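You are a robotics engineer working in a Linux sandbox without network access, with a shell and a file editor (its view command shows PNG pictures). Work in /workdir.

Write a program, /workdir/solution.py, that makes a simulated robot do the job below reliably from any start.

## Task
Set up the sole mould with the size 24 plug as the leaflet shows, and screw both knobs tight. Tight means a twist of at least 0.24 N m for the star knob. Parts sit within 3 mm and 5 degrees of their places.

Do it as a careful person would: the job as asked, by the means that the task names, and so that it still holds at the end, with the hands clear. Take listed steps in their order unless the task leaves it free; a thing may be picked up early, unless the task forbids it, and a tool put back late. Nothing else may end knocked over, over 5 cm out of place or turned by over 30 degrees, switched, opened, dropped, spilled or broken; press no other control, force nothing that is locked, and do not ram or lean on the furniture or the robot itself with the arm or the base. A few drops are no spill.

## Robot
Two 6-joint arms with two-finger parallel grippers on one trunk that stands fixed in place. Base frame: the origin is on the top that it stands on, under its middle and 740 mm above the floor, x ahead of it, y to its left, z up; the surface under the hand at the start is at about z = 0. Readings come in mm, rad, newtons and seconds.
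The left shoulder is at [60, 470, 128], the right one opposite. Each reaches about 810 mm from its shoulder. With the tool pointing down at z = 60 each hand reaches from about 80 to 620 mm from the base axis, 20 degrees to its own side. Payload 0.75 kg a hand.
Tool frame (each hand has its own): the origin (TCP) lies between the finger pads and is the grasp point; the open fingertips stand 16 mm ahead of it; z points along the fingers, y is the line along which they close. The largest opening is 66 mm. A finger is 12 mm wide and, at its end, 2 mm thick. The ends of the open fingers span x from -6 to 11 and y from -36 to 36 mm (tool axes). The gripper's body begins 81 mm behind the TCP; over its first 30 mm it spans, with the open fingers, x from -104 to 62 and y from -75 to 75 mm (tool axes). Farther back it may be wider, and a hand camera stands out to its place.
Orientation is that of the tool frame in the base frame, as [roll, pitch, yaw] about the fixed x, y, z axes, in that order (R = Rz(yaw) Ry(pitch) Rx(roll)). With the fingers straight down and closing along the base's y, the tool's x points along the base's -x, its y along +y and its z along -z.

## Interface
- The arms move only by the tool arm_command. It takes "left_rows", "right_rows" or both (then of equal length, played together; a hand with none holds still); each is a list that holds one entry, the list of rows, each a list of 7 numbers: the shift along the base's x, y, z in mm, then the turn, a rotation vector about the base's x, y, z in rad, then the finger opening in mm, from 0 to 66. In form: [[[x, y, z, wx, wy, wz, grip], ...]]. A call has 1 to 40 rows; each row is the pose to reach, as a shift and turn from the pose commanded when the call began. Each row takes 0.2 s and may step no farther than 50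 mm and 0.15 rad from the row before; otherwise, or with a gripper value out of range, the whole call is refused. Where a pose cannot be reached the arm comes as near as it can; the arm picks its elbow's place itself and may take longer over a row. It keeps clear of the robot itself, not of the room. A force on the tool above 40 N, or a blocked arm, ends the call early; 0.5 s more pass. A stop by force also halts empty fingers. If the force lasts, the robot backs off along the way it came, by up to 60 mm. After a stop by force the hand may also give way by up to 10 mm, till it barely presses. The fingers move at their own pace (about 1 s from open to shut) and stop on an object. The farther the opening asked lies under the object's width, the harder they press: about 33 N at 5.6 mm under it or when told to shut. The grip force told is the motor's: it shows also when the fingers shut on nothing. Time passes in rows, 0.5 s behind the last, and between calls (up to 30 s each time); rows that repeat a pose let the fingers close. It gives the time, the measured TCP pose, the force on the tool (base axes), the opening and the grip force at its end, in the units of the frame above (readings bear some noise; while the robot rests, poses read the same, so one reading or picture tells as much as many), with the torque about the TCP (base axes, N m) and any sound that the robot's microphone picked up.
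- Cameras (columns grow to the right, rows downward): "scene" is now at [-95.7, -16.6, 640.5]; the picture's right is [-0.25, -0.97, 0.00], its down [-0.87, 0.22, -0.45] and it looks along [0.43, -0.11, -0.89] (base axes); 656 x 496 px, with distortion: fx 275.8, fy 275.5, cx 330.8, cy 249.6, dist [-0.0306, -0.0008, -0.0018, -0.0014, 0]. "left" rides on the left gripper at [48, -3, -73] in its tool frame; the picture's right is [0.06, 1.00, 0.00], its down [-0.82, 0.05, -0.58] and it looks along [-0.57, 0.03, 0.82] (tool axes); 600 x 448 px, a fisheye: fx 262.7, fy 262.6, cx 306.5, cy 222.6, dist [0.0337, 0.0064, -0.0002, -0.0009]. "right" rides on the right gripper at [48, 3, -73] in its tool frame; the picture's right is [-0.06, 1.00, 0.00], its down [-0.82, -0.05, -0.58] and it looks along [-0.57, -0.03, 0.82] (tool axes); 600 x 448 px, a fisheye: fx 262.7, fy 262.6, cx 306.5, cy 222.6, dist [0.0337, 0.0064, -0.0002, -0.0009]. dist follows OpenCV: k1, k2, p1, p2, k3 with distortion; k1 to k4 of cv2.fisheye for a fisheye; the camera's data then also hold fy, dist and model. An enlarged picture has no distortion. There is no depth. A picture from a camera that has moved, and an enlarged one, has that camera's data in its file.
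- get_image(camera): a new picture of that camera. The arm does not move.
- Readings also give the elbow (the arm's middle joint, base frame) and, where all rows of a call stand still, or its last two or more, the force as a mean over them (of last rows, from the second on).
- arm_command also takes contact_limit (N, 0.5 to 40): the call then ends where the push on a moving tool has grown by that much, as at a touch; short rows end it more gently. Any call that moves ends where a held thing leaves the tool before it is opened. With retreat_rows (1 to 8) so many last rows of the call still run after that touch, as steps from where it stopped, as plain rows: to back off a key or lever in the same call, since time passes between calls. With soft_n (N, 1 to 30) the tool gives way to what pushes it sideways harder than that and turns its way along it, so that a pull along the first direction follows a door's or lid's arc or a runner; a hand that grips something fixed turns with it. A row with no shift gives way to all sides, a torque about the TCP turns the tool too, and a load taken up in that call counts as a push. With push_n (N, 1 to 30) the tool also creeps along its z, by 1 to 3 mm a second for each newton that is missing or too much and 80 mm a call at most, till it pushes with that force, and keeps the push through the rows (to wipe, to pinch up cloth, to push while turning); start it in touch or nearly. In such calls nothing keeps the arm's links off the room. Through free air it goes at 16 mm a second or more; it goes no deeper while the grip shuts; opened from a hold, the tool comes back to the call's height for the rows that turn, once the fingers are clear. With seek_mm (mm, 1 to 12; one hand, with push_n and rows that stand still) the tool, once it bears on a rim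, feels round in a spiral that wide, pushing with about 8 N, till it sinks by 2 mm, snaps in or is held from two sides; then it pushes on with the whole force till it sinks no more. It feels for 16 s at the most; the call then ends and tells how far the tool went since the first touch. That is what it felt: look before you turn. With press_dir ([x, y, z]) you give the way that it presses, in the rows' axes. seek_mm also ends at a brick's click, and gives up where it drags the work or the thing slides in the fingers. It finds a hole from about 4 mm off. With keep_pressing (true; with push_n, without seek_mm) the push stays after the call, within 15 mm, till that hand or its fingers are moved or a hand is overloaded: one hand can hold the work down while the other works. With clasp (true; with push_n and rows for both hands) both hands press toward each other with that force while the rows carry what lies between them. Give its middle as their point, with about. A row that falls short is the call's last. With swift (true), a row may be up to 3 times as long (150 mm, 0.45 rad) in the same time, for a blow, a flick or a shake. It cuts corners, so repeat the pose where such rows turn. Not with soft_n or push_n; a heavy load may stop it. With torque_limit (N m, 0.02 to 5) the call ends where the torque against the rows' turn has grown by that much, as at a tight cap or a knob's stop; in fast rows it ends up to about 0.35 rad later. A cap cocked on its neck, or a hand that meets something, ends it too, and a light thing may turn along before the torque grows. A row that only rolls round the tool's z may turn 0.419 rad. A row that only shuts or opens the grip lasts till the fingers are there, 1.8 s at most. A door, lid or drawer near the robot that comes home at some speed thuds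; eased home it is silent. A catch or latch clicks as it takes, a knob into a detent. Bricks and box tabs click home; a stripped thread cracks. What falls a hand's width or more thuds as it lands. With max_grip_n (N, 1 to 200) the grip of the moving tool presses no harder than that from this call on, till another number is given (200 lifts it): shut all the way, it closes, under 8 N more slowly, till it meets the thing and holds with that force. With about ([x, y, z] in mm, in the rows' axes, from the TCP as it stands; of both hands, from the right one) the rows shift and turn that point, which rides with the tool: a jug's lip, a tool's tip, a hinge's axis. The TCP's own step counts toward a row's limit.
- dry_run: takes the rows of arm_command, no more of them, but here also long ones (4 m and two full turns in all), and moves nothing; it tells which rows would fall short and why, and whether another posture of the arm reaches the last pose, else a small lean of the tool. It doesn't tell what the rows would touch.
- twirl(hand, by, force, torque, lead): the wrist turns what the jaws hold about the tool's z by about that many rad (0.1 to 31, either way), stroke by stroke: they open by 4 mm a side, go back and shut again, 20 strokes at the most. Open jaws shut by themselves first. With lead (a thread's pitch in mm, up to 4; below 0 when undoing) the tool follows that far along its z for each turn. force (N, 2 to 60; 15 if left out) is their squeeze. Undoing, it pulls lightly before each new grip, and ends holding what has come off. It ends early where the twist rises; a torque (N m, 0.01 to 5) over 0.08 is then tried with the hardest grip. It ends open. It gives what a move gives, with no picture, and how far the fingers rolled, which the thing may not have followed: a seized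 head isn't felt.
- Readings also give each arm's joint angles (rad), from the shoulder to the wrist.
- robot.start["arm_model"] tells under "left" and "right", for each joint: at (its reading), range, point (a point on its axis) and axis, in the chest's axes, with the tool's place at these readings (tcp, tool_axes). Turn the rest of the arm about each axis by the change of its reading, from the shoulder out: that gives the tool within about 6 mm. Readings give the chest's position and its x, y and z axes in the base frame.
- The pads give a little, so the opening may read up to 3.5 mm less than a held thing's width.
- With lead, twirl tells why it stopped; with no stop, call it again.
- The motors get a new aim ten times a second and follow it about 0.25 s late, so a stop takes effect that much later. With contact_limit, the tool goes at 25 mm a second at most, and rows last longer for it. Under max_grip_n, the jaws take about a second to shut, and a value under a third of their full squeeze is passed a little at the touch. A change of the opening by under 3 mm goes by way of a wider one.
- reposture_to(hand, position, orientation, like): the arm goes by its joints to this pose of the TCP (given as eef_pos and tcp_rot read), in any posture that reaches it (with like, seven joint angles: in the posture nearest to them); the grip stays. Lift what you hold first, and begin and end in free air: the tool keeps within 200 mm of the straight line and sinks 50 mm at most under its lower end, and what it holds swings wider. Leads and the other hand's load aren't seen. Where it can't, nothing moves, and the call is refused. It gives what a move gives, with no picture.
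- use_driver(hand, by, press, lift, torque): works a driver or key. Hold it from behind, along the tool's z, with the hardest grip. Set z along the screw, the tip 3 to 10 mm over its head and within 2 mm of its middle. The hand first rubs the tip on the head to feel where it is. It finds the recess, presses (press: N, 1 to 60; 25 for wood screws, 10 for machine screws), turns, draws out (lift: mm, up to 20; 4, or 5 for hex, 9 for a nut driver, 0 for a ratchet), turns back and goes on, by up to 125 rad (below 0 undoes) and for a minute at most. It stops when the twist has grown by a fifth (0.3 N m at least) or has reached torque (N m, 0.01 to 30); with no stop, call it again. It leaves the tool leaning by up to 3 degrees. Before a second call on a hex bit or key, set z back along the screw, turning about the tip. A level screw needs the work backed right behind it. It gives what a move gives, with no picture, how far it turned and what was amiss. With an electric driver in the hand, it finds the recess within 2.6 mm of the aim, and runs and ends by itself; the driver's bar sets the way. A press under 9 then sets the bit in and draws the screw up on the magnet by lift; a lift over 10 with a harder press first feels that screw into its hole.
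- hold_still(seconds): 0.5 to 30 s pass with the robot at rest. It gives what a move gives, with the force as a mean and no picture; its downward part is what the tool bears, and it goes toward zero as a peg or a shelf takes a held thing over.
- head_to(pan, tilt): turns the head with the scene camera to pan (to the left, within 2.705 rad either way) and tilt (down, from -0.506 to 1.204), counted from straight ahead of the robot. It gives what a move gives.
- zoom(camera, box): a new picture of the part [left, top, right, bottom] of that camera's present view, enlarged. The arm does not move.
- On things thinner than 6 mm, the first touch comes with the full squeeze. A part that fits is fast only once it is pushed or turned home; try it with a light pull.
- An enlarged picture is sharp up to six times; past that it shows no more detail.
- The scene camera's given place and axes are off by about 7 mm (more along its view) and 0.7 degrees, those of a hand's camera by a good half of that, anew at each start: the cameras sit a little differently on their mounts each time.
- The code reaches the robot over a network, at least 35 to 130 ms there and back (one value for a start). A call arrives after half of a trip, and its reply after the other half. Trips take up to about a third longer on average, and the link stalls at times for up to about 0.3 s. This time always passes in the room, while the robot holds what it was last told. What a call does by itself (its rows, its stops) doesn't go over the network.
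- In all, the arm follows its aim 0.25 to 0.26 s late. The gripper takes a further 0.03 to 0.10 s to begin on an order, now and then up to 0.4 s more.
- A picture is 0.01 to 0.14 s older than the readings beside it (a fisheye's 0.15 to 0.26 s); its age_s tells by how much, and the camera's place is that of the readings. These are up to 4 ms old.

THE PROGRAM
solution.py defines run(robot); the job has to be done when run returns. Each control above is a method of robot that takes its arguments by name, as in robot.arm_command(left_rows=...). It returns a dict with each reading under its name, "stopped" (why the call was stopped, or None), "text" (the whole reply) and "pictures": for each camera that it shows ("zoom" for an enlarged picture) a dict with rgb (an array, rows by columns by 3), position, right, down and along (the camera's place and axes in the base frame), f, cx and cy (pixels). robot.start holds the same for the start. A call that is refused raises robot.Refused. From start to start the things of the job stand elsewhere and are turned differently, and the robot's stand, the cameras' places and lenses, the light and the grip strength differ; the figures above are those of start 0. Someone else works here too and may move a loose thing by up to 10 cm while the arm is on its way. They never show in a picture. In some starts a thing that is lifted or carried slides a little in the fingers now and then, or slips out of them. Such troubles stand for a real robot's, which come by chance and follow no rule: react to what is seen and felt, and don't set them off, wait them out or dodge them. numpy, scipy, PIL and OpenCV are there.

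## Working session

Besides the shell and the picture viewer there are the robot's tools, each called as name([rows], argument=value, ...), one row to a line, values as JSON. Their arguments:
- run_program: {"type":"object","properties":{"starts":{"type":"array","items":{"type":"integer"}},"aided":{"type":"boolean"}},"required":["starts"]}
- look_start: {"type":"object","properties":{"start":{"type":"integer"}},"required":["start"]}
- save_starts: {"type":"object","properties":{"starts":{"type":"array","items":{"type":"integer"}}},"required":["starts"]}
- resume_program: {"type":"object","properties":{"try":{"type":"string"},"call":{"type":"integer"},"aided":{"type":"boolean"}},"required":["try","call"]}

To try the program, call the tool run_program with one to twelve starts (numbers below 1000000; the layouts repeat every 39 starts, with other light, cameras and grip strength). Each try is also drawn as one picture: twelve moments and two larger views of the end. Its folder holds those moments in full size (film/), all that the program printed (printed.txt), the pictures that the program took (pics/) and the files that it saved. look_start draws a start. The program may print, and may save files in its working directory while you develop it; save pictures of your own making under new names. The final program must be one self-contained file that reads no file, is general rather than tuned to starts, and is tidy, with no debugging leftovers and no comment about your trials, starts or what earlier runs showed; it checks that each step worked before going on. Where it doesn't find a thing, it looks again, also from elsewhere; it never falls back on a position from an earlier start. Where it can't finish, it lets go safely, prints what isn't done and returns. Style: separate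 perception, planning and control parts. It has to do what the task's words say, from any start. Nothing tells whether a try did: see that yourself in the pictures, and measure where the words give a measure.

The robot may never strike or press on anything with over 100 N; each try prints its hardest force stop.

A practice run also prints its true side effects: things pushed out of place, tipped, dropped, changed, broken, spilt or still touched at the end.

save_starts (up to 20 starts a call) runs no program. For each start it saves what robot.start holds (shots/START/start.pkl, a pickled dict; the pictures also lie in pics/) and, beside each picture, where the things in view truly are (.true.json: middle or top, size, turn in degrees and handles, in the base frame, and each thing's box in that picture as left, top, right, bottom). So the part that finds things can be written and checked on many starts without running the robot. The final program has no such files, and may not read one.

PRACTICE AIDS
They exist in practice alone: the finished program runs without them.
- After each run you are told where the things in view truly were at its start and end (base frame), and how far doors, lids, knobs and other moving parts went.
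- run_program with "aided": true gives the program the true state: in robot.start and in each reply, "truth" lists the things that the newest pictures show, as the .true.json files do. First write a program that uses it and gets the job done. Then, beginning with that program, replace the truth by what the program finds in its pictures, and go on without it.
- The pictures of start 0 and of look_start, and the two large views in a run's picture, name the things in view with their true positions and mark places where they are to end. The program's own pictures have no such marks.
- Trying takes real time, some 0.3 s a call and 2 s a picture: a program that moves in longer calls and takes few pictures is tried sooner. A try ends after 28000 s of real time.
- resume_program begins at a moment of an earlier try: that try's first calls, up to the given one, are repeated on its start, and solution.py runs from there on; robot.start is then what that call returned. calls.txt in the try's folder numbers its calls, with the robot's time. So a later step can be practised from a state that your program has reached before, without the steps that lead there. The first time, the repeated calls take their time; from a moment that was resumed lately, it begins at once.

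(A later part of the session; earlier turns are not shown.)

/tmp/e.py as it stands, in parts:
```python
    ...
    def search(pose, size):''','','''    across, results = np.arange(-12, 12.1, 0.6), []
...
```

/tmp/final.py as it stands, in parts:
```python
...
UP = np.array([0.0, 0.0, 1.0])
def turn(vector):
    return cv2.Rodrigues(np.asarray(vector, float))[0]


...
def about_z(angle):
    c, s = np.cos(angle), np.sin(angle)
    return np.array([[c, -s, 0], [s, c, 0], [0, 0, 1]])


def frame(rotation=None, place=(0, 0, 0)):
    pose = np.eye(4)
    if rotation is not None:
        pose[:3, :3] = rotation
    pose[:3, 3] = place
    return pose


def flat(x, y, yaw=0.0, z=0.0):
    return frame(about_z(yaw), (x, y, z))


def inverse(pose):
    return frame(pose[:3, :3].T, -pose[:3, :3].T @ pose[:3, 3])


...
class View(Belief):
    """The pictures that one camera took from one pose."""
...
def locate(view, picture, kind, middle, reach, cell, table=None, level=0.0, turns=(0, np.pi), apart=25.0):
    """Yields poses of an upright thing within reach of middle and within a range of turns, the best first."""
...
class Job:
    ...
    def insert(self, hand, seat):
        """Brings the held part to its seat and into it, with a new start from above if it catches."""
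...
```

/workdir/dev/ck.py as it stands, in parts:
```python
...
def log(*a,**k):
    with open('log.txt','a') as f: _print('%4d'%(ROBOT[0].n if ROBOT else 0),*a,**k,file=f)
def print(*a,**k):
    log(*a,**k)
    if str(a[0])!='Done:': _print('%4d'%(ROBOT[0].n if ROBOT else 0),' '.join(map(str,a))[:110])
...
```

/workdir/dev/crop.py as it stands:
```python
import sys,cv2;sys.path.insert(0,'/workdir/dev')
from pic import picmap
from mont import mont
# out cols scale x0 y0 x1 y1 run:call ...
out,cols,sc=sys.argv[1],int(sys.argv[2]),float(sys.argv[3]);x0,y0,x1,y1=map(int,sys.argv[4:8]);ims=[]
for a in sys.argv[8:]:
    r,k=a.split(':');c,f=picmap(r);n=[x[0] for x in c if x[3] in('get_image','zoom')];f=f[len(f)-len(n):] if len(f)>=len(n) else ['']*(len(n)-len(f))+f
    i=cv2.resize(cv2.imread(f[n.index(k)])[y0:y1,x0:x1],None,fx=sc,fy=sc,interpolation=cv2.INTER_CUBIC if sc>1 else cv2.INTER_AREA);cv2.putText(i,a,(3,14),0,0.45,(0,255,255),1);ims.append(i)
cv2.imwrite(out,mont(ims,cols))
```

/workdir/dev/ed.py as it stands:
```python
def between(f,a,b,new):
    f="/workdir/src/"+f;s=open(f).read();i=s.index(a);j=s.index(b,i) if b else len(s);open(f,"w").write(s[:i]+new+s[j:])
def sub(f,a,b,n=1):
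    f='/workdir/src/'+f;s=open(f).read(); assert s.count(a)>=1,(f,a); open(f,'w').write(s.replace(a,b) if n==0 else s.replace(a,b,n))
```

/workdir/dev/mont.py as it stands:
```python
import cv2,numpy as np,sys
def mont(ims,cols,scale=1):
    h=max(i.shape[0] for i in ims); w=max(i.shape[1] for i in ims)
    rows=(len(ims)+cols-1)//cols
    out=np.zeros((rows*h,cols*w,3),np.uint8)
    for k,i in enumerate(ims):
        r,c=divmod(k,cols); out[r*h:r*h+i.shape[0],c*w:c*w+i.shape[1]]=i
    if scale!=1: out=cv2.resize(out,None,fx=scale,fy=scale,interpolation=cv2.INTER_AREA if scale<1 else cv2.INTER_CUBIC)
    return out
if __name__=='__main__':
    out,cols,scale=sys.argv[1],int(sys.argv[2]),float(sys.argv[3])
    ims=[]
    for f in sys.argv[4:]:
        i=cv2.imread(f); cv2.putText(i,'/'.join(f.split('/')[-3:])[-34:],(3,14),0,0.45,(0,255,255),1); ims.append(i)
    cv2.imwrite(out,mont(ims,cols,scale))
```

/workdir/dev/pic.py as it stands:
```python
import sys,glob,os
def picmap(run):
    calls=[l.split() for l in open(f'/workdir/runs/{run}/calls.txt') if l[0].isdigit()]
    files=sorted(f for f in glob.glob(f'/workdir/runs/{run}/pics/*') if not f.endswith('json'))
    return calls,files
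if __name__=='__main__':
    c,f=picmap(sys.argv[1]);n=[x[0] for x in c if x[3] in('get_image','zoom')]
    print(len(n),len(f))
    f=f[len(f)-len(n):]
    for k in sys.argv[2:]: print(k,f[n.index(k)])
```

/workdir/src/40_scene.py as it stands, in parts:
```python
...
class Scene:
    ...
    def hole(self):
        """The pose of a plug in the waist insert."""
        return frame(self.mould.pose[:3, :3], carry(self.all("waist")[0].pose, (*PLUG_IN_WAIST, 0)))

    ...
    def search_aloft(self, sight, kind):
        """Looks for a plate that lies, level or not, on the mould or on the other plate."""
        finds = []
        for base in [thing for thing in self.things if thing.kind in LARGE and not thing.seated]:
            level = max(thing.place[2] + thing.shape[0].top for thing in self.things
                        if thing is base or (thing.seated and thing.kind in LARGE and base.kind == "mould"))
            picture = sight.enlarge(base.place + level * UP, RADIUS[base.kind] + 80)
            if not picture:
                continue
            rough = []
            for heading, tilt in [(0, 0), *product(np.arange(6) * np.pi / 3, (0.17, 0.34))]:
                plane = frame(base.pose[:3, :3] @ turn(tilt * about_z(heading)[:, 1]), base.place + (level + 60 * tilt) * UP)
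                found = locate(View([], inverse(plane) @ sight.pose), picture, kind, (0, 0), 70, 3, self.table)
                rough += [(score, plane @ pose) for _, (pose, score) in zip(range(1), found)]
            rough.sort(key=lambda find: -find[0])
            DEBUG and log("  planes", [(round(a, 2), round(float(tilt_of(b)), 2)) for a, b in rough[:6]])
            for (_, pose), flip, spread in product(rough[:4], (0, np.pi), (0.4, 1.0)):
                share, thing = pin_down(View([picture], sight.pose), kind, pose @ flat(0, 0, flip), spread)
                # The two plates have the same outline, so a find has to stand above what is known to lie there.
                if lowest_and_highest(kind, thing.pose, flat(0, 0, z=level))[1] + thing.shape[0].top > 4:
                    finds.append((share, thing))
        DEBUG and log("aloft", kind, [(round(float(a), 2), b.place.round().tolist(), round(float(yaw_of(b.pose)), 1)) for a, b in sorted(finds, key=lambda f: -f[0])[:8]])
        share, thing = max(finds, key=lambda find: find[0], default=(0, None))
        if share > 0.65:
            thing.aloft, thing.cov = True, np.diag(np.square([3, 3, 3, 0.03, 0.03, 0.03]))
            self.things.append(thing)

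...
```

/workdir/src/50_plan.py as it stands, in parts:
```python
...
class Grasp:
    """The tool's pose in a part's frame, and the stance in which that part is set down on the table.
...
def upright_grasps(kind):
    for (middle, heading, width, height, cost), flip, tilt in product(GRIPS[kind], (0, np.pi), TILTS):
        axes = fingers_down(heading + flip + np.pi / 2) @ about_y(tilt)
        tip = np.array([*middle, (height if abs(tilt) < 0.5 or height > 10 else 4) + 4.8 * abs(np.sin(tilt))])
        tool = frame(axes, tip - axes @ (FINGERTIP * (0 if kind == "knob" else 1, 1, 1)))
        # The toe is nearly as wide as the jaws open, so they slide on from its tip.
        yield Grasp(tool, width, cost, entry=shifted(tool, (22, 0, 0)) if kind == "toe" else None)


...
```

```bash
cd /workdir && python3 - <<'E'
s=open('dev/pic.py').read()
s=s.replace("""    files=sorted(f for f in glob.glob(f'/workdir/runs/{run}/pics/*') if not f.endswith('json'))""","""    files=sorted((f for f in glob.glob(f'/workdir/runs/{run}/pics/*') if not f.endswith('json')),key=lambda f:(int(os.path.basename(f).split('_')[0]),f))""")
open('dev/pic.py','w').write(s)
E
ls runs/059_start65/pics | grep -c png; ls runs/059_start65/pics | grep -v json | sort -n | sed -n '1,6p;$p'; python3 dev/pic.py 059_start65 346 355; python3 dev/crop.py /tmp/a.png 3 3 220 110 400 270 059_start65:346 059_start65:355 059_start65:360 059_start65:365 059_start65:370 059_start65:373
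```

```text
251
000_left.png
000_right.png
000_scene.png
008_scene.png
009_zoom.png
010_zoom.png
1175_left.png
248 251
346 /workdir/runs/059_start65/pics/384_right.png
355 /workdir/runs/059_start65/pics/394_right.png
```

View /tmp/a.png

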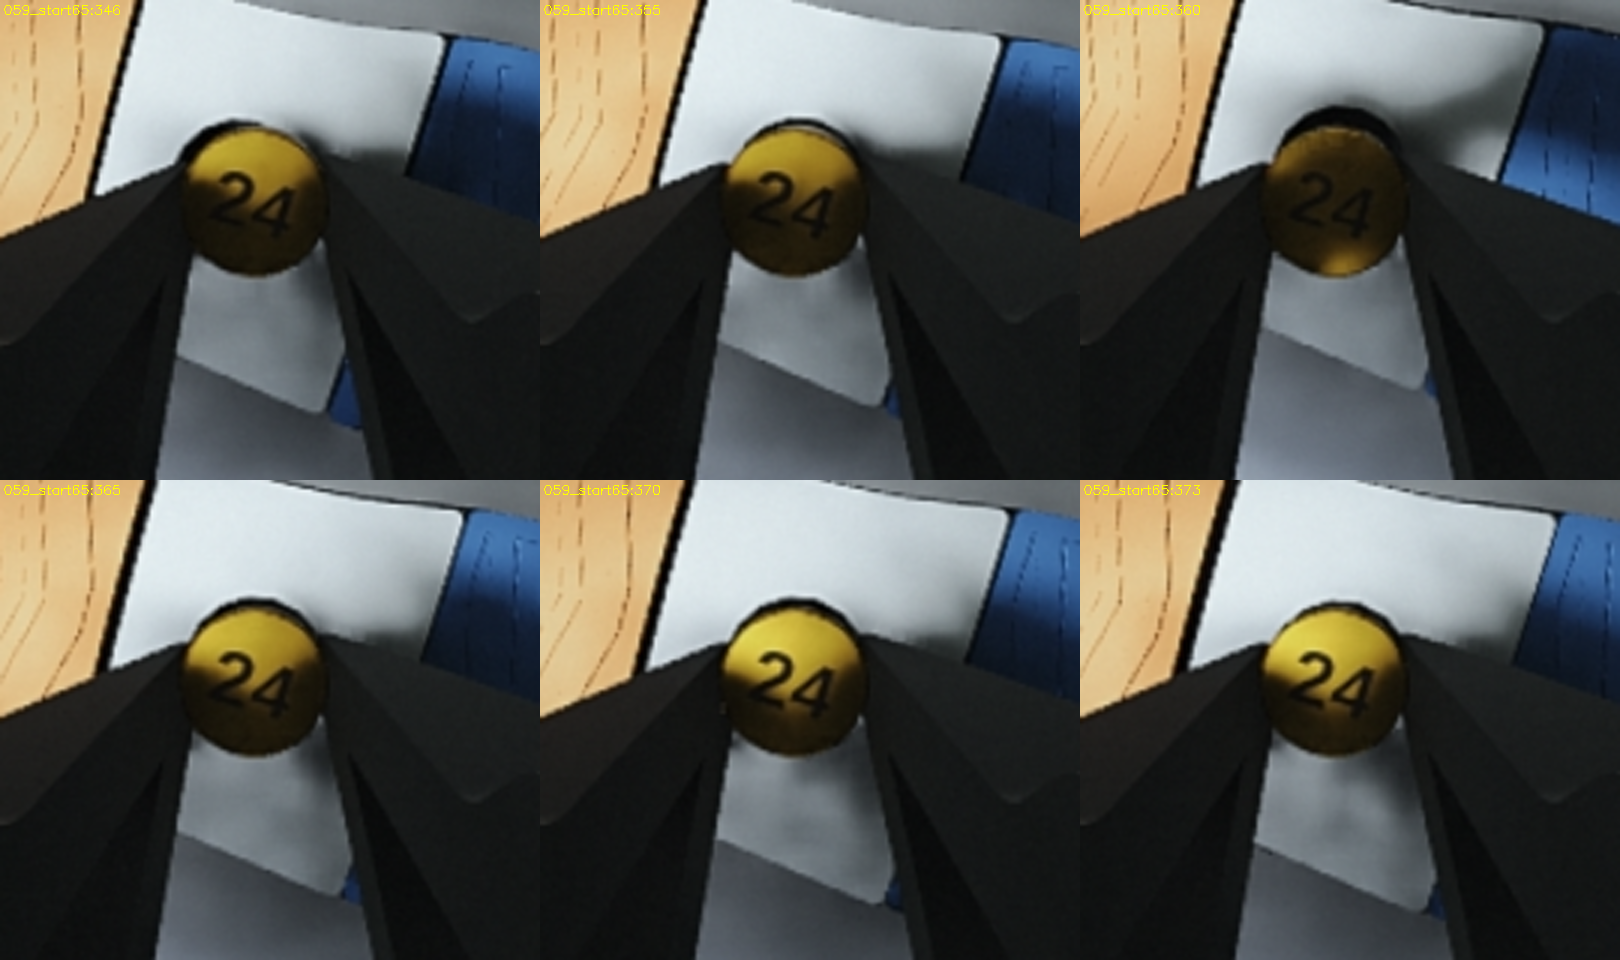

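```bash
cd /workdir && python3 - <<'E'
import glob,re
import numpy as np
from collections import defaultdict
D=defaultdict(list)
for f in sorted(glob.glob('runs/05[349]*/log.txt')):
    L=open(f).read().split('\n');cur=None
    for l in L:
        m=re.search(r'MOVE (\w+) (\w+) \S+ w (\S+) slant (\S+) rest (\S+) (\w+)',l)
        if m or 'Setback' in l or 'Done' in l:
            if cur and len(cur['h'])>3:
                h=np.array(cur['h']);D[cur['k']].append((f[5:16],cur['s'],h[2:,2].min(),h[2:,2].max(),h[-1,2]))
            cur={'k':m.group(1),'s':m.group(4),'h':[]} if m and m.group(6)=='True' else None
        if cur:
            m=re.search(r'mine-true \[(.*?)\]',l)
            if m: cur['h'].append([float(x) for x in m.group(1).split()])
for k,v in D.items():
    a=np.array([x[2:] for x in v]);print(k,len(v),'last z err mean %.1f sd %.1f'%(a[:,2].mean(),a[:,2].std()),[(x[0],x[1],x[2],x[3]) for x in v if max(-x[2],x[3])>2.2])
print([(x[1],x[2],x[3]) for x in sorted(D['plug'],key=lambda x:x[1])])
E
```

```text
heel 36 last z err mean -0.2 sd 0.6 [('053_start37', '0.01', np.float64(-0.2), np.float64(3.0))]
toe 35 last z err mean -0.1 sd 0.3 []
waist 35 last z err mean -0.4 sd 0.4 []
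plug 37 last z err mean -1.0 sd 2.2 [('053_start32', '0.00', np.float64(-3.6), np.float64(-0.1)), ('053_start37', '0.00', np.float64(-2.7), np.float64(-0.4)), ('053_start43', '0.00', np.float64(-2.9), np.float64(-0.2)), ('053_start50', '0.30', np.float64(-0.6), np.float64(4.5)), ('054_start42', '0.30', np.float64(1.7), np.float64(9.2)), ('054_start47', '0.00', np.float64(-3.3), np.float64(-0.3)), ('054_start49', '0.00', np.float64(-2.6), np.float64(-0.8)), ('059_start54', '0.00', np.float64(-2.8), np.float64(-0.8)), ('059_start58', '0.00', np.float64(-2.9), np.float64(-0.0)), ('059_start59', '0.00', np.float64(-3.0), np.float64(-0.5)), ('059_start65', '0.30', np.float64(-3.1), np.float64(7.1))]
ring 33 last z err mean 0.4 sd 2.8 [('054_start45', '0.00', np.float64(-0.6), np.float64(11.6)), ('054_start49', '0.30', np.float64(-0.8), np.float64(11.2))]
top 32 last z err mean -0.2 sd 0.4 []
knob 67 last z err mean -0.3 sd 0.4 [('054_start46', '0.00', np.float64(-2.5), np.float64(-1.3))]
[('0.00', np.float64(-1.4), np.float64(0.8)), ('0.00', np.float64(-2.1), np.float64(-0.3)), ('0.00', np.float64(-2.1), np.float64(-0.2)), ('0.00', np.float64(-3.6), np.float64(-0.1)), ('0.00', np.float64(-1.7), np.float64(-0.6)), ('0.00', np.float64(-2.7), np.float64(-0.4)), ('0.00', np.float64(-1.9), np.float64(-0.5)), ('0.00', np.float64(-0.9), np.float64(0.2)), ('0.00', np.float64(-2.9), np.float64(-0.2)), ('0.00', np.float64(-0.6), np.float64(0.0)), ('0.00', np.float64(-1.7), np.float64(0.1)), ('0.00', np.float64(-1.0), np.float64(0.4)), ('0.00', np.float64(-1.9), np.float64(-0.2)), ('0.00', np.float64(-3.3), np.float64(-0.3)), ('0.00', np.float64(-1.4), np.float64(-0.1)), ('0.00', np.float64(-2.6), np.float64(-0.8)), ('0.00', np.float64(-2.2), np.float64(-0.2)), ('0.00', np.float64(-1.2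), np.float64(-0.5)), ('0.00', np.float64(-2.8), np.float64(-0.8)), ('0.00', np.float64(-0.6), np.float64(0.6)), ('0.00', np.float64(-1.1), np.float64(-0.1)), ('0.00', np.float64(-2.9), np.float64(-0.0)), ('0.00', np.float64(-3.0), np.float64(-0.5)), ('0.00', np.float64(-0.9), np.float64(0.7)), ('0.00', np.float64(-1.1), np.float64(0.5)), ('0.00', np.float64(-1.3), np.float64(-0.1)), ('0.00', np.float64(-1.2), np.float64(-0.4)), ('0.00', np.float64(-0.5), np.float64(-0.3)), ('0.00', np.float64(-1.1), np.float64(0.2)), ('0.15', np.float64(-0.6), np.float64(0.5)), ('0.30', np.float64(-0.6), np.float64(4.5)), ('0.30', np.float64(1.7), np.float64(9.2)), ('0.30', np.float64(-0.9), np.float64(-0.4)), ('0.30', np.float64(-0.9), np.float64(-0.1)), ('0.30', np.float64(-1.4), np.float64(0.8)), ('0.30', np.float64(-3.1), np.float64(7.1)), ('0.45', np.float64(-1.0), np.float64(0.0))]
```

```bash
cd /workdir && args=$(python3 - <<'E'
import glob,re
out=[]
for f in sorted(glob.glob('runs/05[349]*/log.txt')):
    L=open(f).read().split('\n');cur=None
    for l in L:
        m=re.search(r'MOVE plug (\w+) \S+ w (\S+) slant (\S+) rest (\S+) True',l)
        if m: cur=float(m.group(3))>0.1
        if cur and ' hover ' in l: out.append(f[5:16]+':'+l.split()[0]);cur=None
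print(*out)
E
); echo $args; python3 dev/crop.py /tmp/a.png 4 2 200 100 420 280 $args
```

```text
053_start35:282 053_start36:254 053_start50:240 054_start42:264 054_start44:294 054_start51:254 059_start56:255 059_start65:346
```

View /tmp/a.png

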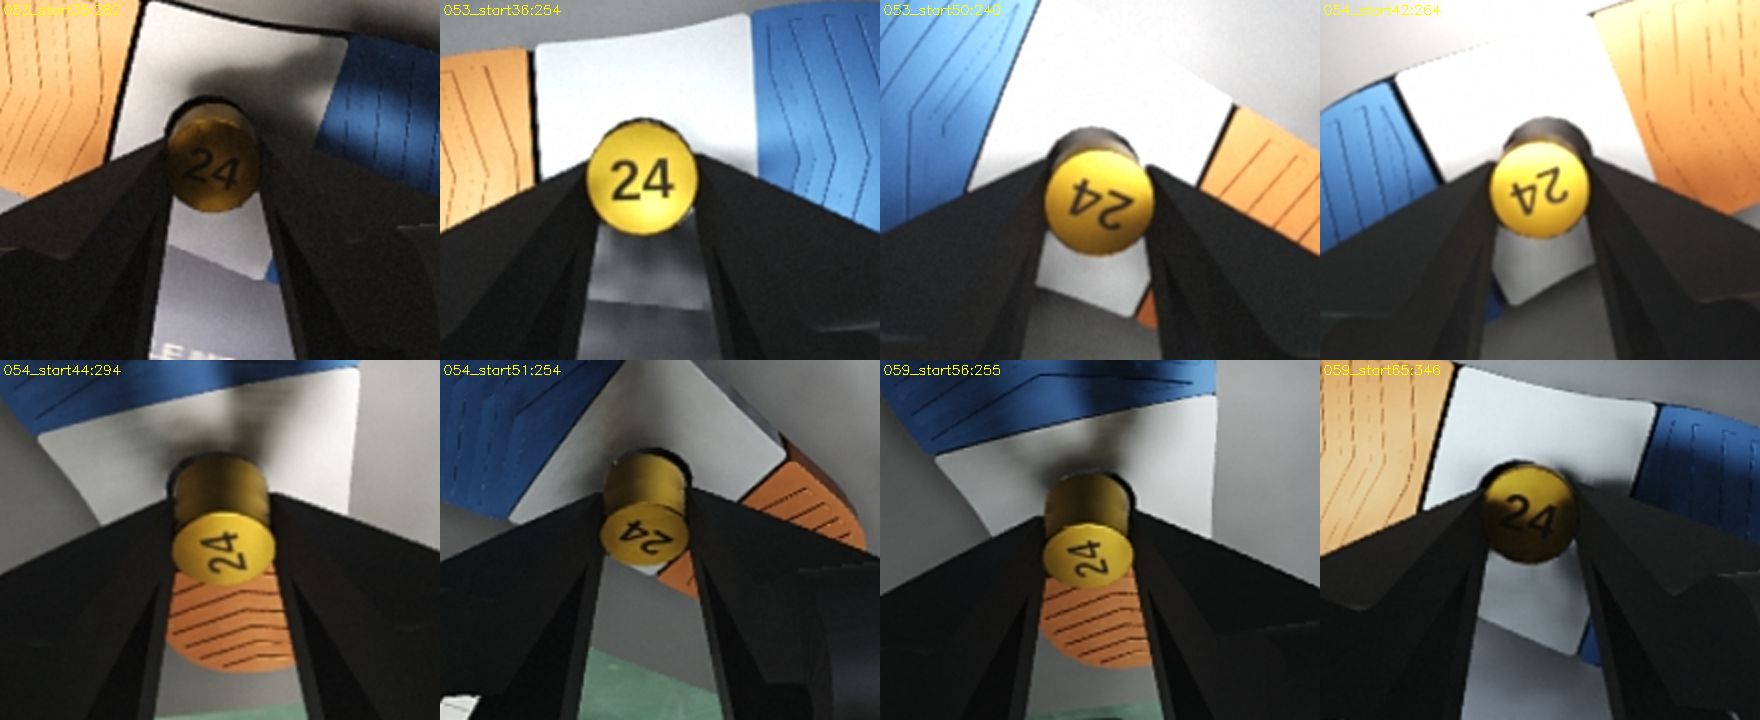

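```bash
cd /workdir && python3 - <<'E'
import sys; sys.path.insert(0,'dev')
from ed import *
sub('50_plan.py','''        # The toe is nearly as wide as the jaws open, so they slide on from its tip.
        yield Grasp(tool, width, cost, entry''','''        # Seen end on, a held plug is hard to tell from the rim of its hole.
        cost += 10 * max(0, tilt - 0.1) * (kind == "plug")
        # The toe is nearly as wide as the jaws open, so they slide on from its tip.
        yield Grasp(tool, width, cost, entry''')
sub('40_scene.py','''                plane = frame(base.pose[:3, :3] @ turn(tilt * about_z(heading)[:, 1]), base.place + (level + 60 * tilt) * UP)
                found = locate(View([], inverse(plane) @ sight.pose), picture, kind, (0, 0), 70, 3, self.table)
                rough += [(score, plane @ pose) for _, (pose, score) in zip(range(1), found)]
''','''                plane = base.pose @ frame(turn(tilt * about_z(heading)[:, 1]), (level + 60 * tilt) * UP)
                found = locate(View([], inverse(plane) @ sight.pose), picture, kind, (0, 0), 70, 3, self.table)
                pose, score = next(found, (flat(0, 0), 0))
                rough.append((score, plane @ pose))
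''')
E
python3 dev/final.py /tmp/final.py; dev/build.sh dev/ck.py
```

```text
unused in edge_points {'eye', 'spacing'}
unused in hides {'eye', 'margin'}
never used set()
undefined set()
2605 lines
```

run_program(starts=[66,68,69,70,71,72,39,47,51,53,77,81], aided=true)

```text
start 66: the program ran to its end; ended at 1080 s after 865 calls; force stops 0; side effects: none; picture: runs/060_start66/film.png
truly, at the start (base frame, mm): heel insert middle [235.0, 161.0, 8.0], turned 35.0 degrees; waist insert middle [122.0, 208.0, 8.0], turned 174.0 degrees; toe insert middle [230.0, 280.0, 8.0], turned 18.0 degrees; size plug middle [501.0, -289.0, 8.0], turned -75.0 degrees; ring plate middle [374.0, 296.0, 7.0], turned 91.0 degrees; top plate middle [348.0, -376.0, 22.0], turned 87.0 degrees; star knob middle [264.0, -525.0, 14.0], turned 45.0 degrees; star knob middle [204.0, -52.0, 14.0], turned 87.0 degrees; mould leaflet middle [548.0, -44.0, 133.0], turned -88.0 degrees; size plug middle [205.0, -380.0, 8.0], turned -90.0 degrees; size plug middle [260.0, -410.0, 8.0], turned -90.0 degrees
truly, at the end (base frame, mm): heel insert middle [314.0, -16.0, 26.0], turned -90.0 degrees; waist insert middle [313.0, -60.0, 26.0], turned -90.0 degrees; toe insert middle [314.0, -114.0, 26.0], turned -90.0 degrees; size plug middle [314.0, -58.0, 26.0], turned -89.0 degrees; ring plate middle [315.0, -70.0, 33.0], turned -90.0 degrees; top plate middle [315.0, -70.0, 59.0], turned -90.0 degrees; star knob middle [352.0, -156.0, 62.0], turned 12.0 degrees; star knob middle [278.0, 16.0, 62.0], turned -46.0 degrees; size plug middle [260.0, -410.0, 8.0], turned -90.0 degrees; size plug middle [205.0, -380.0, 8.0], turned -90.0 degrees; sealed wax tin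 middle [595.0, -470.0, 30.0], turned -78.0 degrees
  92 Setback: the heel insert does not go in

start 68: the program ran to its end; ended at 948 s after 742 calls; force stops 0; side effects: none; picture: runs/060_start68/film.png
truly, at the start (base frame, mm): heel insert middle [479.0, -70.0, 8.0], turned 158.0 degrees; waist insert middle [349.0, 129.0, 8.0], turned -78.0 degrees; toe insert middle [150.0, 125.0, 8.0], turned 146.0 degrees; size plug middle [177.0, -418.0, 8.0], turned -72.0 degrees; ring plate middle [429.0, 271.0, 7.0], turned -174.0 degrees; top plate middle [441.0, -390.0, 22.0], turned -91.0 degrees; star knob middle [234.0, -232.0, 14.0], turned 109.0 degrees; star knob middle [473.0, -203.0, 14.0], turned 42.0 degrees; mould leaflet middle [634.0, -70.0, 133.0], turned -90.0 degrees; size plug middle [255.0, -380.0, 8.0], turned -90.0 degrees; size plug middle [310.0, -410.0, 8.0], turned -90.0 degrees
truly, at the end (base frame, mm): heel insert middle [364.0, -16.0, 26.0], turned -91.0 degrees; waist insert middle [363.0, -61.0, 26.0], turned -90.0 degrees; toe insert middle [365.0, -115.0, 26.0], turned -90.0 degrees; size plug middle [363.0, -60.0, 26.0], turned -89.0 degrees; ring plate middle [365.0, -70.0, 33.0], turned -90.0 degrees; top plate middle [365.0, -69.0, 59.0], turned -90.0 degrees; star knob middle [402.0, -156.0, 62.0], turned 71.0 degrees; star knob middle [328.0, 16.0, 62.0], turned 133.0 degrees; size plug middle [310.0, -410.0, 8.0], turned -90.0 degrees; size plug middle [255.0, -380.0, 8.0], turned -90.0 degrees

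start 69: the program ran to its end; ended at 1033 s after 810 calls; force stops 0; side effects: none; picture: runs/060_start69/film.png
truly, at the start (base frame, mm): heel insert middle [190.0, 122.0, 8.0], turned -132.0 degrees; waist insert middle [192.0, -53.0, 8.0], turned -161.0 degrees; toe insert middle [330.0, 266.0, 8.0], turned -124.0 degrees; size plug middle [265.0, -235.0, 8.0], turned -98.0 degrees; ring plate middle [540.0, 271.0, 7.0], turned 28.0 degrees; top plate middle [407.0, -477.0, 22.0], turned -99.0 degrees; star knob middle [159.0, -234.0, 14.0], turned -45.0 degrees; star knob middle [310.0, -318.0, 14.0], turned -64.0 degrees; mould leaflet middle [571.0, -88.0, 133.0], turned -100.0 degrees; size plug middle [255.0, -380.0, 8.0], turned -90.0 degrees
truly, at the end (base frame, mm): heel insert middle [364.0, -16.0, 26.0], turned -90.0 degrees; waist insert middle [363.0, -61.0, 26.0], turned -90.0 degrees; toe insert middle [365.0, -114.0, 26.0], turned -90.0 degrees; size plug middle [364.0, -60.0, 26.0], turned -90.0 degrees; ring plate middle [365.0, -70.0, 33.0], turned -90.0 degrees; top plate middle [365.0, -69.0, 59.0], turned -90.0 degrees; star knob middle [402.0, -156.0, 62.0], turned -108.0 degrees; star knob middle [328.0, 16.0, 62.0], turned -76.0 degrees; size plug middle [310.0, -410.0, 8.0], turned -90.0 degrees; size plug middle [255.0, -380.0, 8.0], turned -90.0 degrees
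 114 Setback: the left arm was stopped: stopped in row 7 (left hand): the held thing left the tool; the commanded p
 359 Setback: the left arm was stopped: stopped in row 4 (left hand): the held thing left the tool; the commanded p

start 70: the program ran to its end; ended at 1076 s after 818 calls; force stops 0; side effects: none; picture: runs/060_start70/film.png
truly, at the start (base frame, mm): heel insert middle [294.0, 129.0, 8.0], turned -64.0 degrees; waist insert middle [443.0, 130.0, 8.0], turned 139.0 degrees; toe insert middle [240.0, 351.0, 8.0], turned -161.0 degrees; size plug middle [295.0, -330.0, 8.0], turned -14.0 degrees; ring plate middle [443.0, 319.0, 7.0], turned -173.0 degrees; top plate middle [428.0, -326.0, 22.0], turned -76.0 degrees; star knob middle [162.0, -37.0, 14.0], turned -10.0 degrees; star knob middle [179.0, -305.0, 14.0], turned 151.0 degrees; size plug middle [310.0, -410.0, 8.0], turned -90.0 degrees; size plug middle [255.0, -380.0, 8.0], turned -90.0 degrees; sealed wax tin middle [645.0, -470.0, 30.0], turned -78.0 degrees
truly, at the end (base frame, mm): heel insert middle [364.0, -16.0, 26.0], turned -91.0 degrees; waist insert middle [364.0, -60.0, 26.0], turned -90.0 degrees; toe insert middle [364.0, -114.0, 26.0], turned -90.0 degrees; size plug middle [364.0, -59.0, 26.0], turned -90.0 degrees; ring plate middle [365.0, -71.0, 33.0], turned -90.0 degrees; top plate middle [365.0, -70.0, 59.0], turned -90.0 degrees; star knob middle [402.0, -156.0, 62.0], turned -107.0 degrees; star knob middle [328.0, 16.0, 62.0], turned 163.0 degrees; size plug middle [310.0, -410.0, 8.0], turned -90.0 degrees; size plug middle [255.0, -380.0, 8.0], turned -90.0 degrees
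  93 Setback: the toe insert is not where it was
 431 Setback: the ring plate does not sit in its place

start 71: the program ran to its end; ended at 1050 s after 776 calls; force stops 0; side effects: none; picture: runs/060_start71/film.png
truly, at the start (base frame, mm): heel insert middle [348.0, 159.0, 8.0], turned 51.0 degrees; waist insert middle [129.0, -149.0, 8.0], turned 12.0 degrees; toe insert middle [69.0, 287.0, 8.0], turned 89.0 degrees; size plug middle [9.0, -264.0, 8.0], turned 11.0 degrees; ring plate middle [404.0, 349.0, 7.0], turned -155.0 degrees; top plate middle [342.0, -417.0, 22.0], turned -100.0 degrees; star knob middle [294.0, -206.0, 14.0], turned -26.0 degrees; star knob middle [224.0, -272.0, 14.0], turned -128.0 degrees; mould leaflet middle [534.0, -20.0, 133.0], turned -90.0 degrees; size plug middle [155.0, -330.0, 8.0], turned -90.0 degrees; size plug middle [210.0, -360.0, 8.0], turned -90.0 degrees
truly, at the end (base frame, mm): heel insert middle [264.0, 33.0, 26.0], turned -90.0 degrees; waist insert middle [263.0, -11.0, 26.0], turned -90.0 degrees; toe insert middle [264.0, -64.0, 26.0], turned -90.0 degrees; size plug middle [263.0, -10.0, 26.0], turned -91.0 degrees; ring plate middle [265.0, -20.0, 33.0], turned -90.0 degrees; top plate middle [264.0, -20.0, 59.0], turned -90.0 degrees; star knob middle [228.0, 66.0, 61.0], turned -110.0 degrees; star knob middle [302.0, -106.0, 62.0], turned -167.0 degrees; size plug middle [210.0, -360.0, 8.0], turned -90.0 degrees; size plug middle [155.0, -330.0, 8.0], turned -90.0 degrees; sealed wax tin middle [545.0, -420.0, 30.0], turned -78.0 degrees
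  97 Setback: the toe insert is not where it was

start 72: the program ran to its end; ended at 1170 s after 927 calls; force stops 0; side effects: none; picture: runs/060_start72/film.png
truly, at the start (base frame, mm): heel insert middle [293.0, 133.0, 8.0], turned -2.0 degrees; waist insert middle [235.0, -90.0, 8.0], turned -163.0 degrees; toe insert middle [187.0, 249.0, 8.0], turned 45.0 degrees; size plug middle [284.0, -243.0, 8.0], turned 11.0 degrees; ring plate middle [519.0, 305.0, 7.0], turned 76.0 degrees; top plate middle [459.0, -439.0, 22.0], turned 68.0 degrees; star knob middle [484.0, 27.0, 14.0], turned -106.0 degrees; star knob middle [464.0, -70.0, 14.0], turned 34.0 degrees; mould leaflet middle [634.0, -70.0, 133.0], turned -90.0 degrees; size plug middle [255.0, -380.0, 8.0], turned -90.0 degrees; size plug middle [310.0, -410.0, 8.0], turned -90.0 degrees
truly, at the end (base frame, mm): ring plate middle [365.0, -70.0, 33.0], turned -90.0 degrees; top plate middle [365.0, -69.0, 59.0], turned -90.0 degrees; star knob middle [328.0, 16.0, 62.0], turned 71.0 degrees; star knob middle [402.0, -156.0, 62.0], turned -46.0 degrees; size plug middle [310.0, -410.0, 8.0], turned -90.0 degrees; size plug middle [255.0, -380.0, 8.0], turned -90.0 degrees
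  37 Setback: the heel insert is not where it was
 673 Setback: the star knob has slipped

start 39: the program ran to its end; ended at 883 s after 719 calls; force stops 0; side effects: none; picture: runs/060_start39/film.png
truly, at the start (base frame, mm): heel insert middle [117.0, -73.0, 8.0], turned -141.0 degrees; waist insert middle [257.0, 147.0, 8.0], turned 8.0 degrees; toe insert middle [79.0, 221.0, 8.0], turned 75.0 degrees; size plug middle [126.0, -267.0, 8.0], turned -141.0 degrees; ring plate middle [437.0, 267.0, 7.0], turned -6.0 degrees; top plate middle [338.0, -398.0, 22.0], turned -77.0 degrees; star knob middle [135.0, -171.0, 14.0], turned -150.0 degrees; star knob middle [184.0, -254.0, 14.0], turned -93.0 degrees; mould leaflet middle [512.0, -33.0, 133.0], turned -90.0 degrees; size plug middle [155.0, -380.0, 8.0], turned -90.0 degrees; size plug middle [210.0, -410.0, 8.0], turned -90.0 degrees
truly, at the end (base frame, mm): heel insert middle [265.0, -15.0, 26.0], turned -90.0 degrees; waist insert middle [263.0, -61.0, 26.0], turned -90.0 degrees; toe insert middle [265.0, -114.0, 26.0], turned -90.0 degrees; size plug middle [264.0, -60.0, 26.0], turned -91.0 degrees; ring plate middle [265.0, -70.0, 33.0], turned -90.0 degrees; top plate middle [265.0, -70.0, 59.0], turned -90.0 degrees; star knob middle [228.0, 16.0, 62.0], turned 132.0 degrees; star knob middle [302.0, -156.0, 62.0], turned 132.0 degrees; size plug middle [210.0, -410.0, 8.0], turned -90.0 degrees; size plug middle [155.0, -380.0, 8.0], turned -90.0 degrees; sealed wax tin middle [545.0, -470.0, 30.0], turned -78.0 degrees

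start 47: the program ran to its end; ended at 943 s after 768 calls; force stops 0; side effects: none; picture: runs/060_start47/film.png
truly, at the start (base frame, mm): heel insert middle [197.0, -150.0, 8.0], turned 30.0 degrees; waist insert middle [467.0, 119.0, 8.0], turned 39.0 degrees; toe insert middle [105.0, 150.0, 8.0], turned 157.0 degrees; size plug middle [106.0, -281.0, 8.0], turned -7.0 degrees; ring plate middle [356.0, 338.0, 7.0], turned -32.0 degrees; top plate middle [337.0, -535.0, 22.0], turned -158.0 degrees; star knob middle [228.0, -18.0, 14.0], turned -13.0 degrees; star knob middle [435.0, -227.0, 14.0], turned 80.0 degrees; mould leaflet middle [620.0, -8.0, 133.0], turned -89.0 degrees; size plug middle [255.0, -380.0, 8.0], turned -90.0 degrees; size plug middle [310.0, -410.0, 8.0], turned -90.0 degrees
truly, at the end (base frame, mm): heel insert middle [364.0, -16.0, 26.0], turned -90.0 degrees; waist insert middle [363.0, -61.0, 26.0], turned -90.0 degrees; toe insert middle [365.0, -114.0, 26.0], turned -90.0 degrees; size plug middle [363.0, -60.0, 26.0], turned -90.0 degrees; ring plate middle [365.0, -69.0, 33.0], turned -90.0 degrees; top plate middle [365.0, -69.0, 59.0], turned -90.0 degrees; star knob middle [402.0, -156.0, 62.0], turned -107.0 degrees; star knob middle [328.0, 16.0, 62.0], turned 102.0 degrees; size plug middle [310.0, -410.0, 8.0], turned -90.0 degrees; size plug middle [255.0, -380.0, 8.0], turned -90.0 degrees; sealed wax tin middle [645.0, -470.0, 30.0], turned -78.0 degrees
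  37 Setback: the heel insert is not where it was

start 51: the program ran to its end; ended at 1139 s after 934 calls; force stops 1, the hardest at 44 N; side effects: none; picture: runs/060_start51/film.png
truly, at the start (base frame, mm): heel insert middle [219.0, 134.0, 8.0], turned 13.0 degrees; waist insert middle [487.0, 93.0, 8.0], turned 24.0 degrees; toe insert middle [324.0, 220.0, 8.0], turned -97.0 degrees; size plug middle [223.0, -240.0, 8.0], turned -165.0 degrees; ring plate middle [321.0, 426.0, 7.0], turned 24.0 degrees; top plate middle [449.0, -217.0, 22.0], turned -97.0 degrees; star knob middle [168.0, -294.0, 14.0], turned -172.0 degrees; star knob middle [296.0, -169.0, 14.0], turned -17.0 degrees; size plug middle [310.0, -310.0, 8.0], turned -90.0 degrees; size plug middle [255.0, -280.0, 8.0], turned -90.0 degrees; sealed wax tin middle [645.0, -370.0, 30.0], turned -78.0 degrees
truly, at the end (base frame, mm): ring plate middle [365.0, 30.0, 33.0], turned -90.0 degrees; top plate middle [365.0, 31.0, 59.0], turned -90.0 degrees; star knob middle [328.0, 116.0, 62.0], turned 73.0 degrees; star knob middle [402.0, -56.0, 62.0], turned 72.0 degrees; size plug middle [310.0, -310.0, 8.0], turned -90.0 degrees; size plug middle [255.0, -280.0, 8.0], turned -90.0 degrees
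 328 Setback: the right arm was stopped: stopped (right hand): the force on the tool passed its limit at 44 N (the 
 484 Setback: the fingers do not get down to the top plate
 524 Setback: the fingers do not get down to the top plate

start 53: the program ran to its end; ended at 866 s after 698 calls; force stops 0; side effects: none; picture: runs/060_start53/film.png
truly, at the start (base frame, mm): heel insert middle [60.0, 103.0, 8.0], turned -180.0 degrees; waist insert middle [247.0, 56.0, 8.0], turned 121.0 degrees; toe insert middle [338.0, 342.0, 8.0], turned -118.0 degrees; size plug middle [242.0, -197.0, 8.0], turned 32.0 degrees; ring plate middle [406.0, 186.0, 7.0], turned 175.0 degrees; top plate middle [437.0, -363.0, 22.0], turned 82.0 degrees; star knob middle [222.0, -76.0, 14.0], turned -34.0 degrees; star knob middle [120.0, -323.0, 14.0], turned -61.0 degrees; size plug middle [310.0, -410.0, 8.0], turned -90.0 degrees; size plug middle [255.0, -380.0, 8.0], turned -90.0 degrees; sealed wax tin middle [645.0, -470.0, 30.0], turned -78.0 degrees
truly, at the end (base frame, mm): heel insert middle [365.0, -15.0, 26.0], turned -90.0 degrees; waist insert middle [364.0, -58.0, 26.0], turned -89.0 degrees; toe insert middle [365.0, -114.0, 26.0], turned -90.0 degrees; size plug middle [364.0, -57.0, 26.0], turned -90.0 degrees; ring plate middle [365.0, -70.0, 33.0], turned -90.0 degrees; top plate middle [365.0, -69.0, 59.0], turned -90.0 degrees; star knob middle [402.0, -156.0, 62.0], turned -109.0 degrees; star knob middle [328.0, 16.0, 62.0], turned -19.0 degrees; size plug middle [310.0, -410.0, 8.0], turned -90.0 degrees; size plug middle [255.0, -380.0, 8.0], turned -90.0 degrees

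start 77: the program ran to its end; ended at 938 s after 722 calls; force stops 0; side effects: none; picture: runs/060_start77/film.png
truly, at the start (base frame, mm): heel insert middle [324.0, 160.0, 8.0], turned -23.0 degrees; waist insert middle [217.0, -53.0, 8.0], turned 91.0 degrees; toe insert middle [120.0, 194.0, 8.0], turned 30.0 degrees; size plug middle [309.0, -361.0, 8.0], turned -115.0 degrees; ring plate middle [450.0, 199.0, 7.0], turned 82.0 degrees; top plate middle [448.0, -380.0, 22.0], turned -2.0 degrees; star knob middle [245.0, 4.0, 14.0], turned -175.0 degrees; star knob middle [184.0, -288.0, 14.0], turned 173.0 degrees; mould leaflet middle [634.0, -70.0, 133.0], turned -90.0 degrees; size plug middle [255.0, -380.0, 8.0], turned -90.0 degrees
truly, at the end (base frame, mm): heel insert middle [365.0, -16.0, 26.0], turned -91.0 degrees; waist insert middle [364.0, -59.0, 26.0], turned -90.0 degrees; toe insert middle [365.0, -114.0, 26.0], turned -90.0 degrees; size plug middle [364.0, -58.0, 26.0], turned -89.0 degrees; ring plate middle [365.0, -69.0, 33.0], turned -90.0 degrees; top plate middle [365.0, -69.0, 59.0], turned -90.0 degrees; star knob middle [328.0, 16.0, 62.0], turned -137.0 degrees; star knob middle [402.0, -156.0, 62.0], turned 133.0 degrees; size plug middle [310.0, -410.0, 8.0], turned -90.0 degrees; size plug middle [255.0, -380.0, 8.0], turned -90.0 degrees

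start 81: the program ran to its end; ended at 1004 s after 768 calls; force stops 0; side effects: none; picture: runs/060_start81/film.png
truly, at the start (base frame, mm): heel insert middle [137.0, -94.0, 8.0], turned 144.0 degrees; waist insert middle [215.0, -42.0, 8.0], turned 172.0 degrees; toe insert middle [267.0, 187.0, 8.0], turned 67.0 degrees; size plug middle [91.0, -347.0, 8.0], turned 2.0 degrees; ring plate middle [291.0, 376.0, 7.0], turned -25.0 degrees; top plate middle [406.0, -382.0, 22.0], turned -143.0 degrees; star knob middle [371.0, -219.0, 14.0], turned -77.0 degrees; star knob middle [97.0, -218.0, 14.0], turned -69.0 degrees; mould leaflet middle [525.0, 38.0, 133.0], turned -90.0 degrees; size plug middle [205.0, -330.0, 8.0], turned -90.0 degrees; size plug middle [260.0, -360.0, 8.0], turned -90.0 degrees
truly, at the end (base frame, mm): heel insert middle [314.0, 34.0, 26.0], turned -90.0 degrees; waist insert middle [313.0, -10.0, 26.0], turned -90.0 degrees; toe insert middle [315.0, -64.0, 26.0], turned -90.0 degrees; size plug middle [313.0, -9.0, 26.0], turned -88.0 degrees; ring plate middle [315.0, -21.0, 33.0], turned -90.0 degrees; top plate middle [315.0, -19.0, 59.0], turned -90.0 degrees; star knob middle [278.0, 66.0, 61.0], turned -169.0 degrees; star knob middle [352.0, -106.0, 62.0], turned -107.0 degrees; size plug middle [260.0, -360.0, 8.0], turned -90.0 degrees; size plug middle [205.0, -330.0, 8.0], turned -90.0 degrees; sealed wax tin middle [595.0, -420.0, 30.0], turned -78.0 degrees
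```

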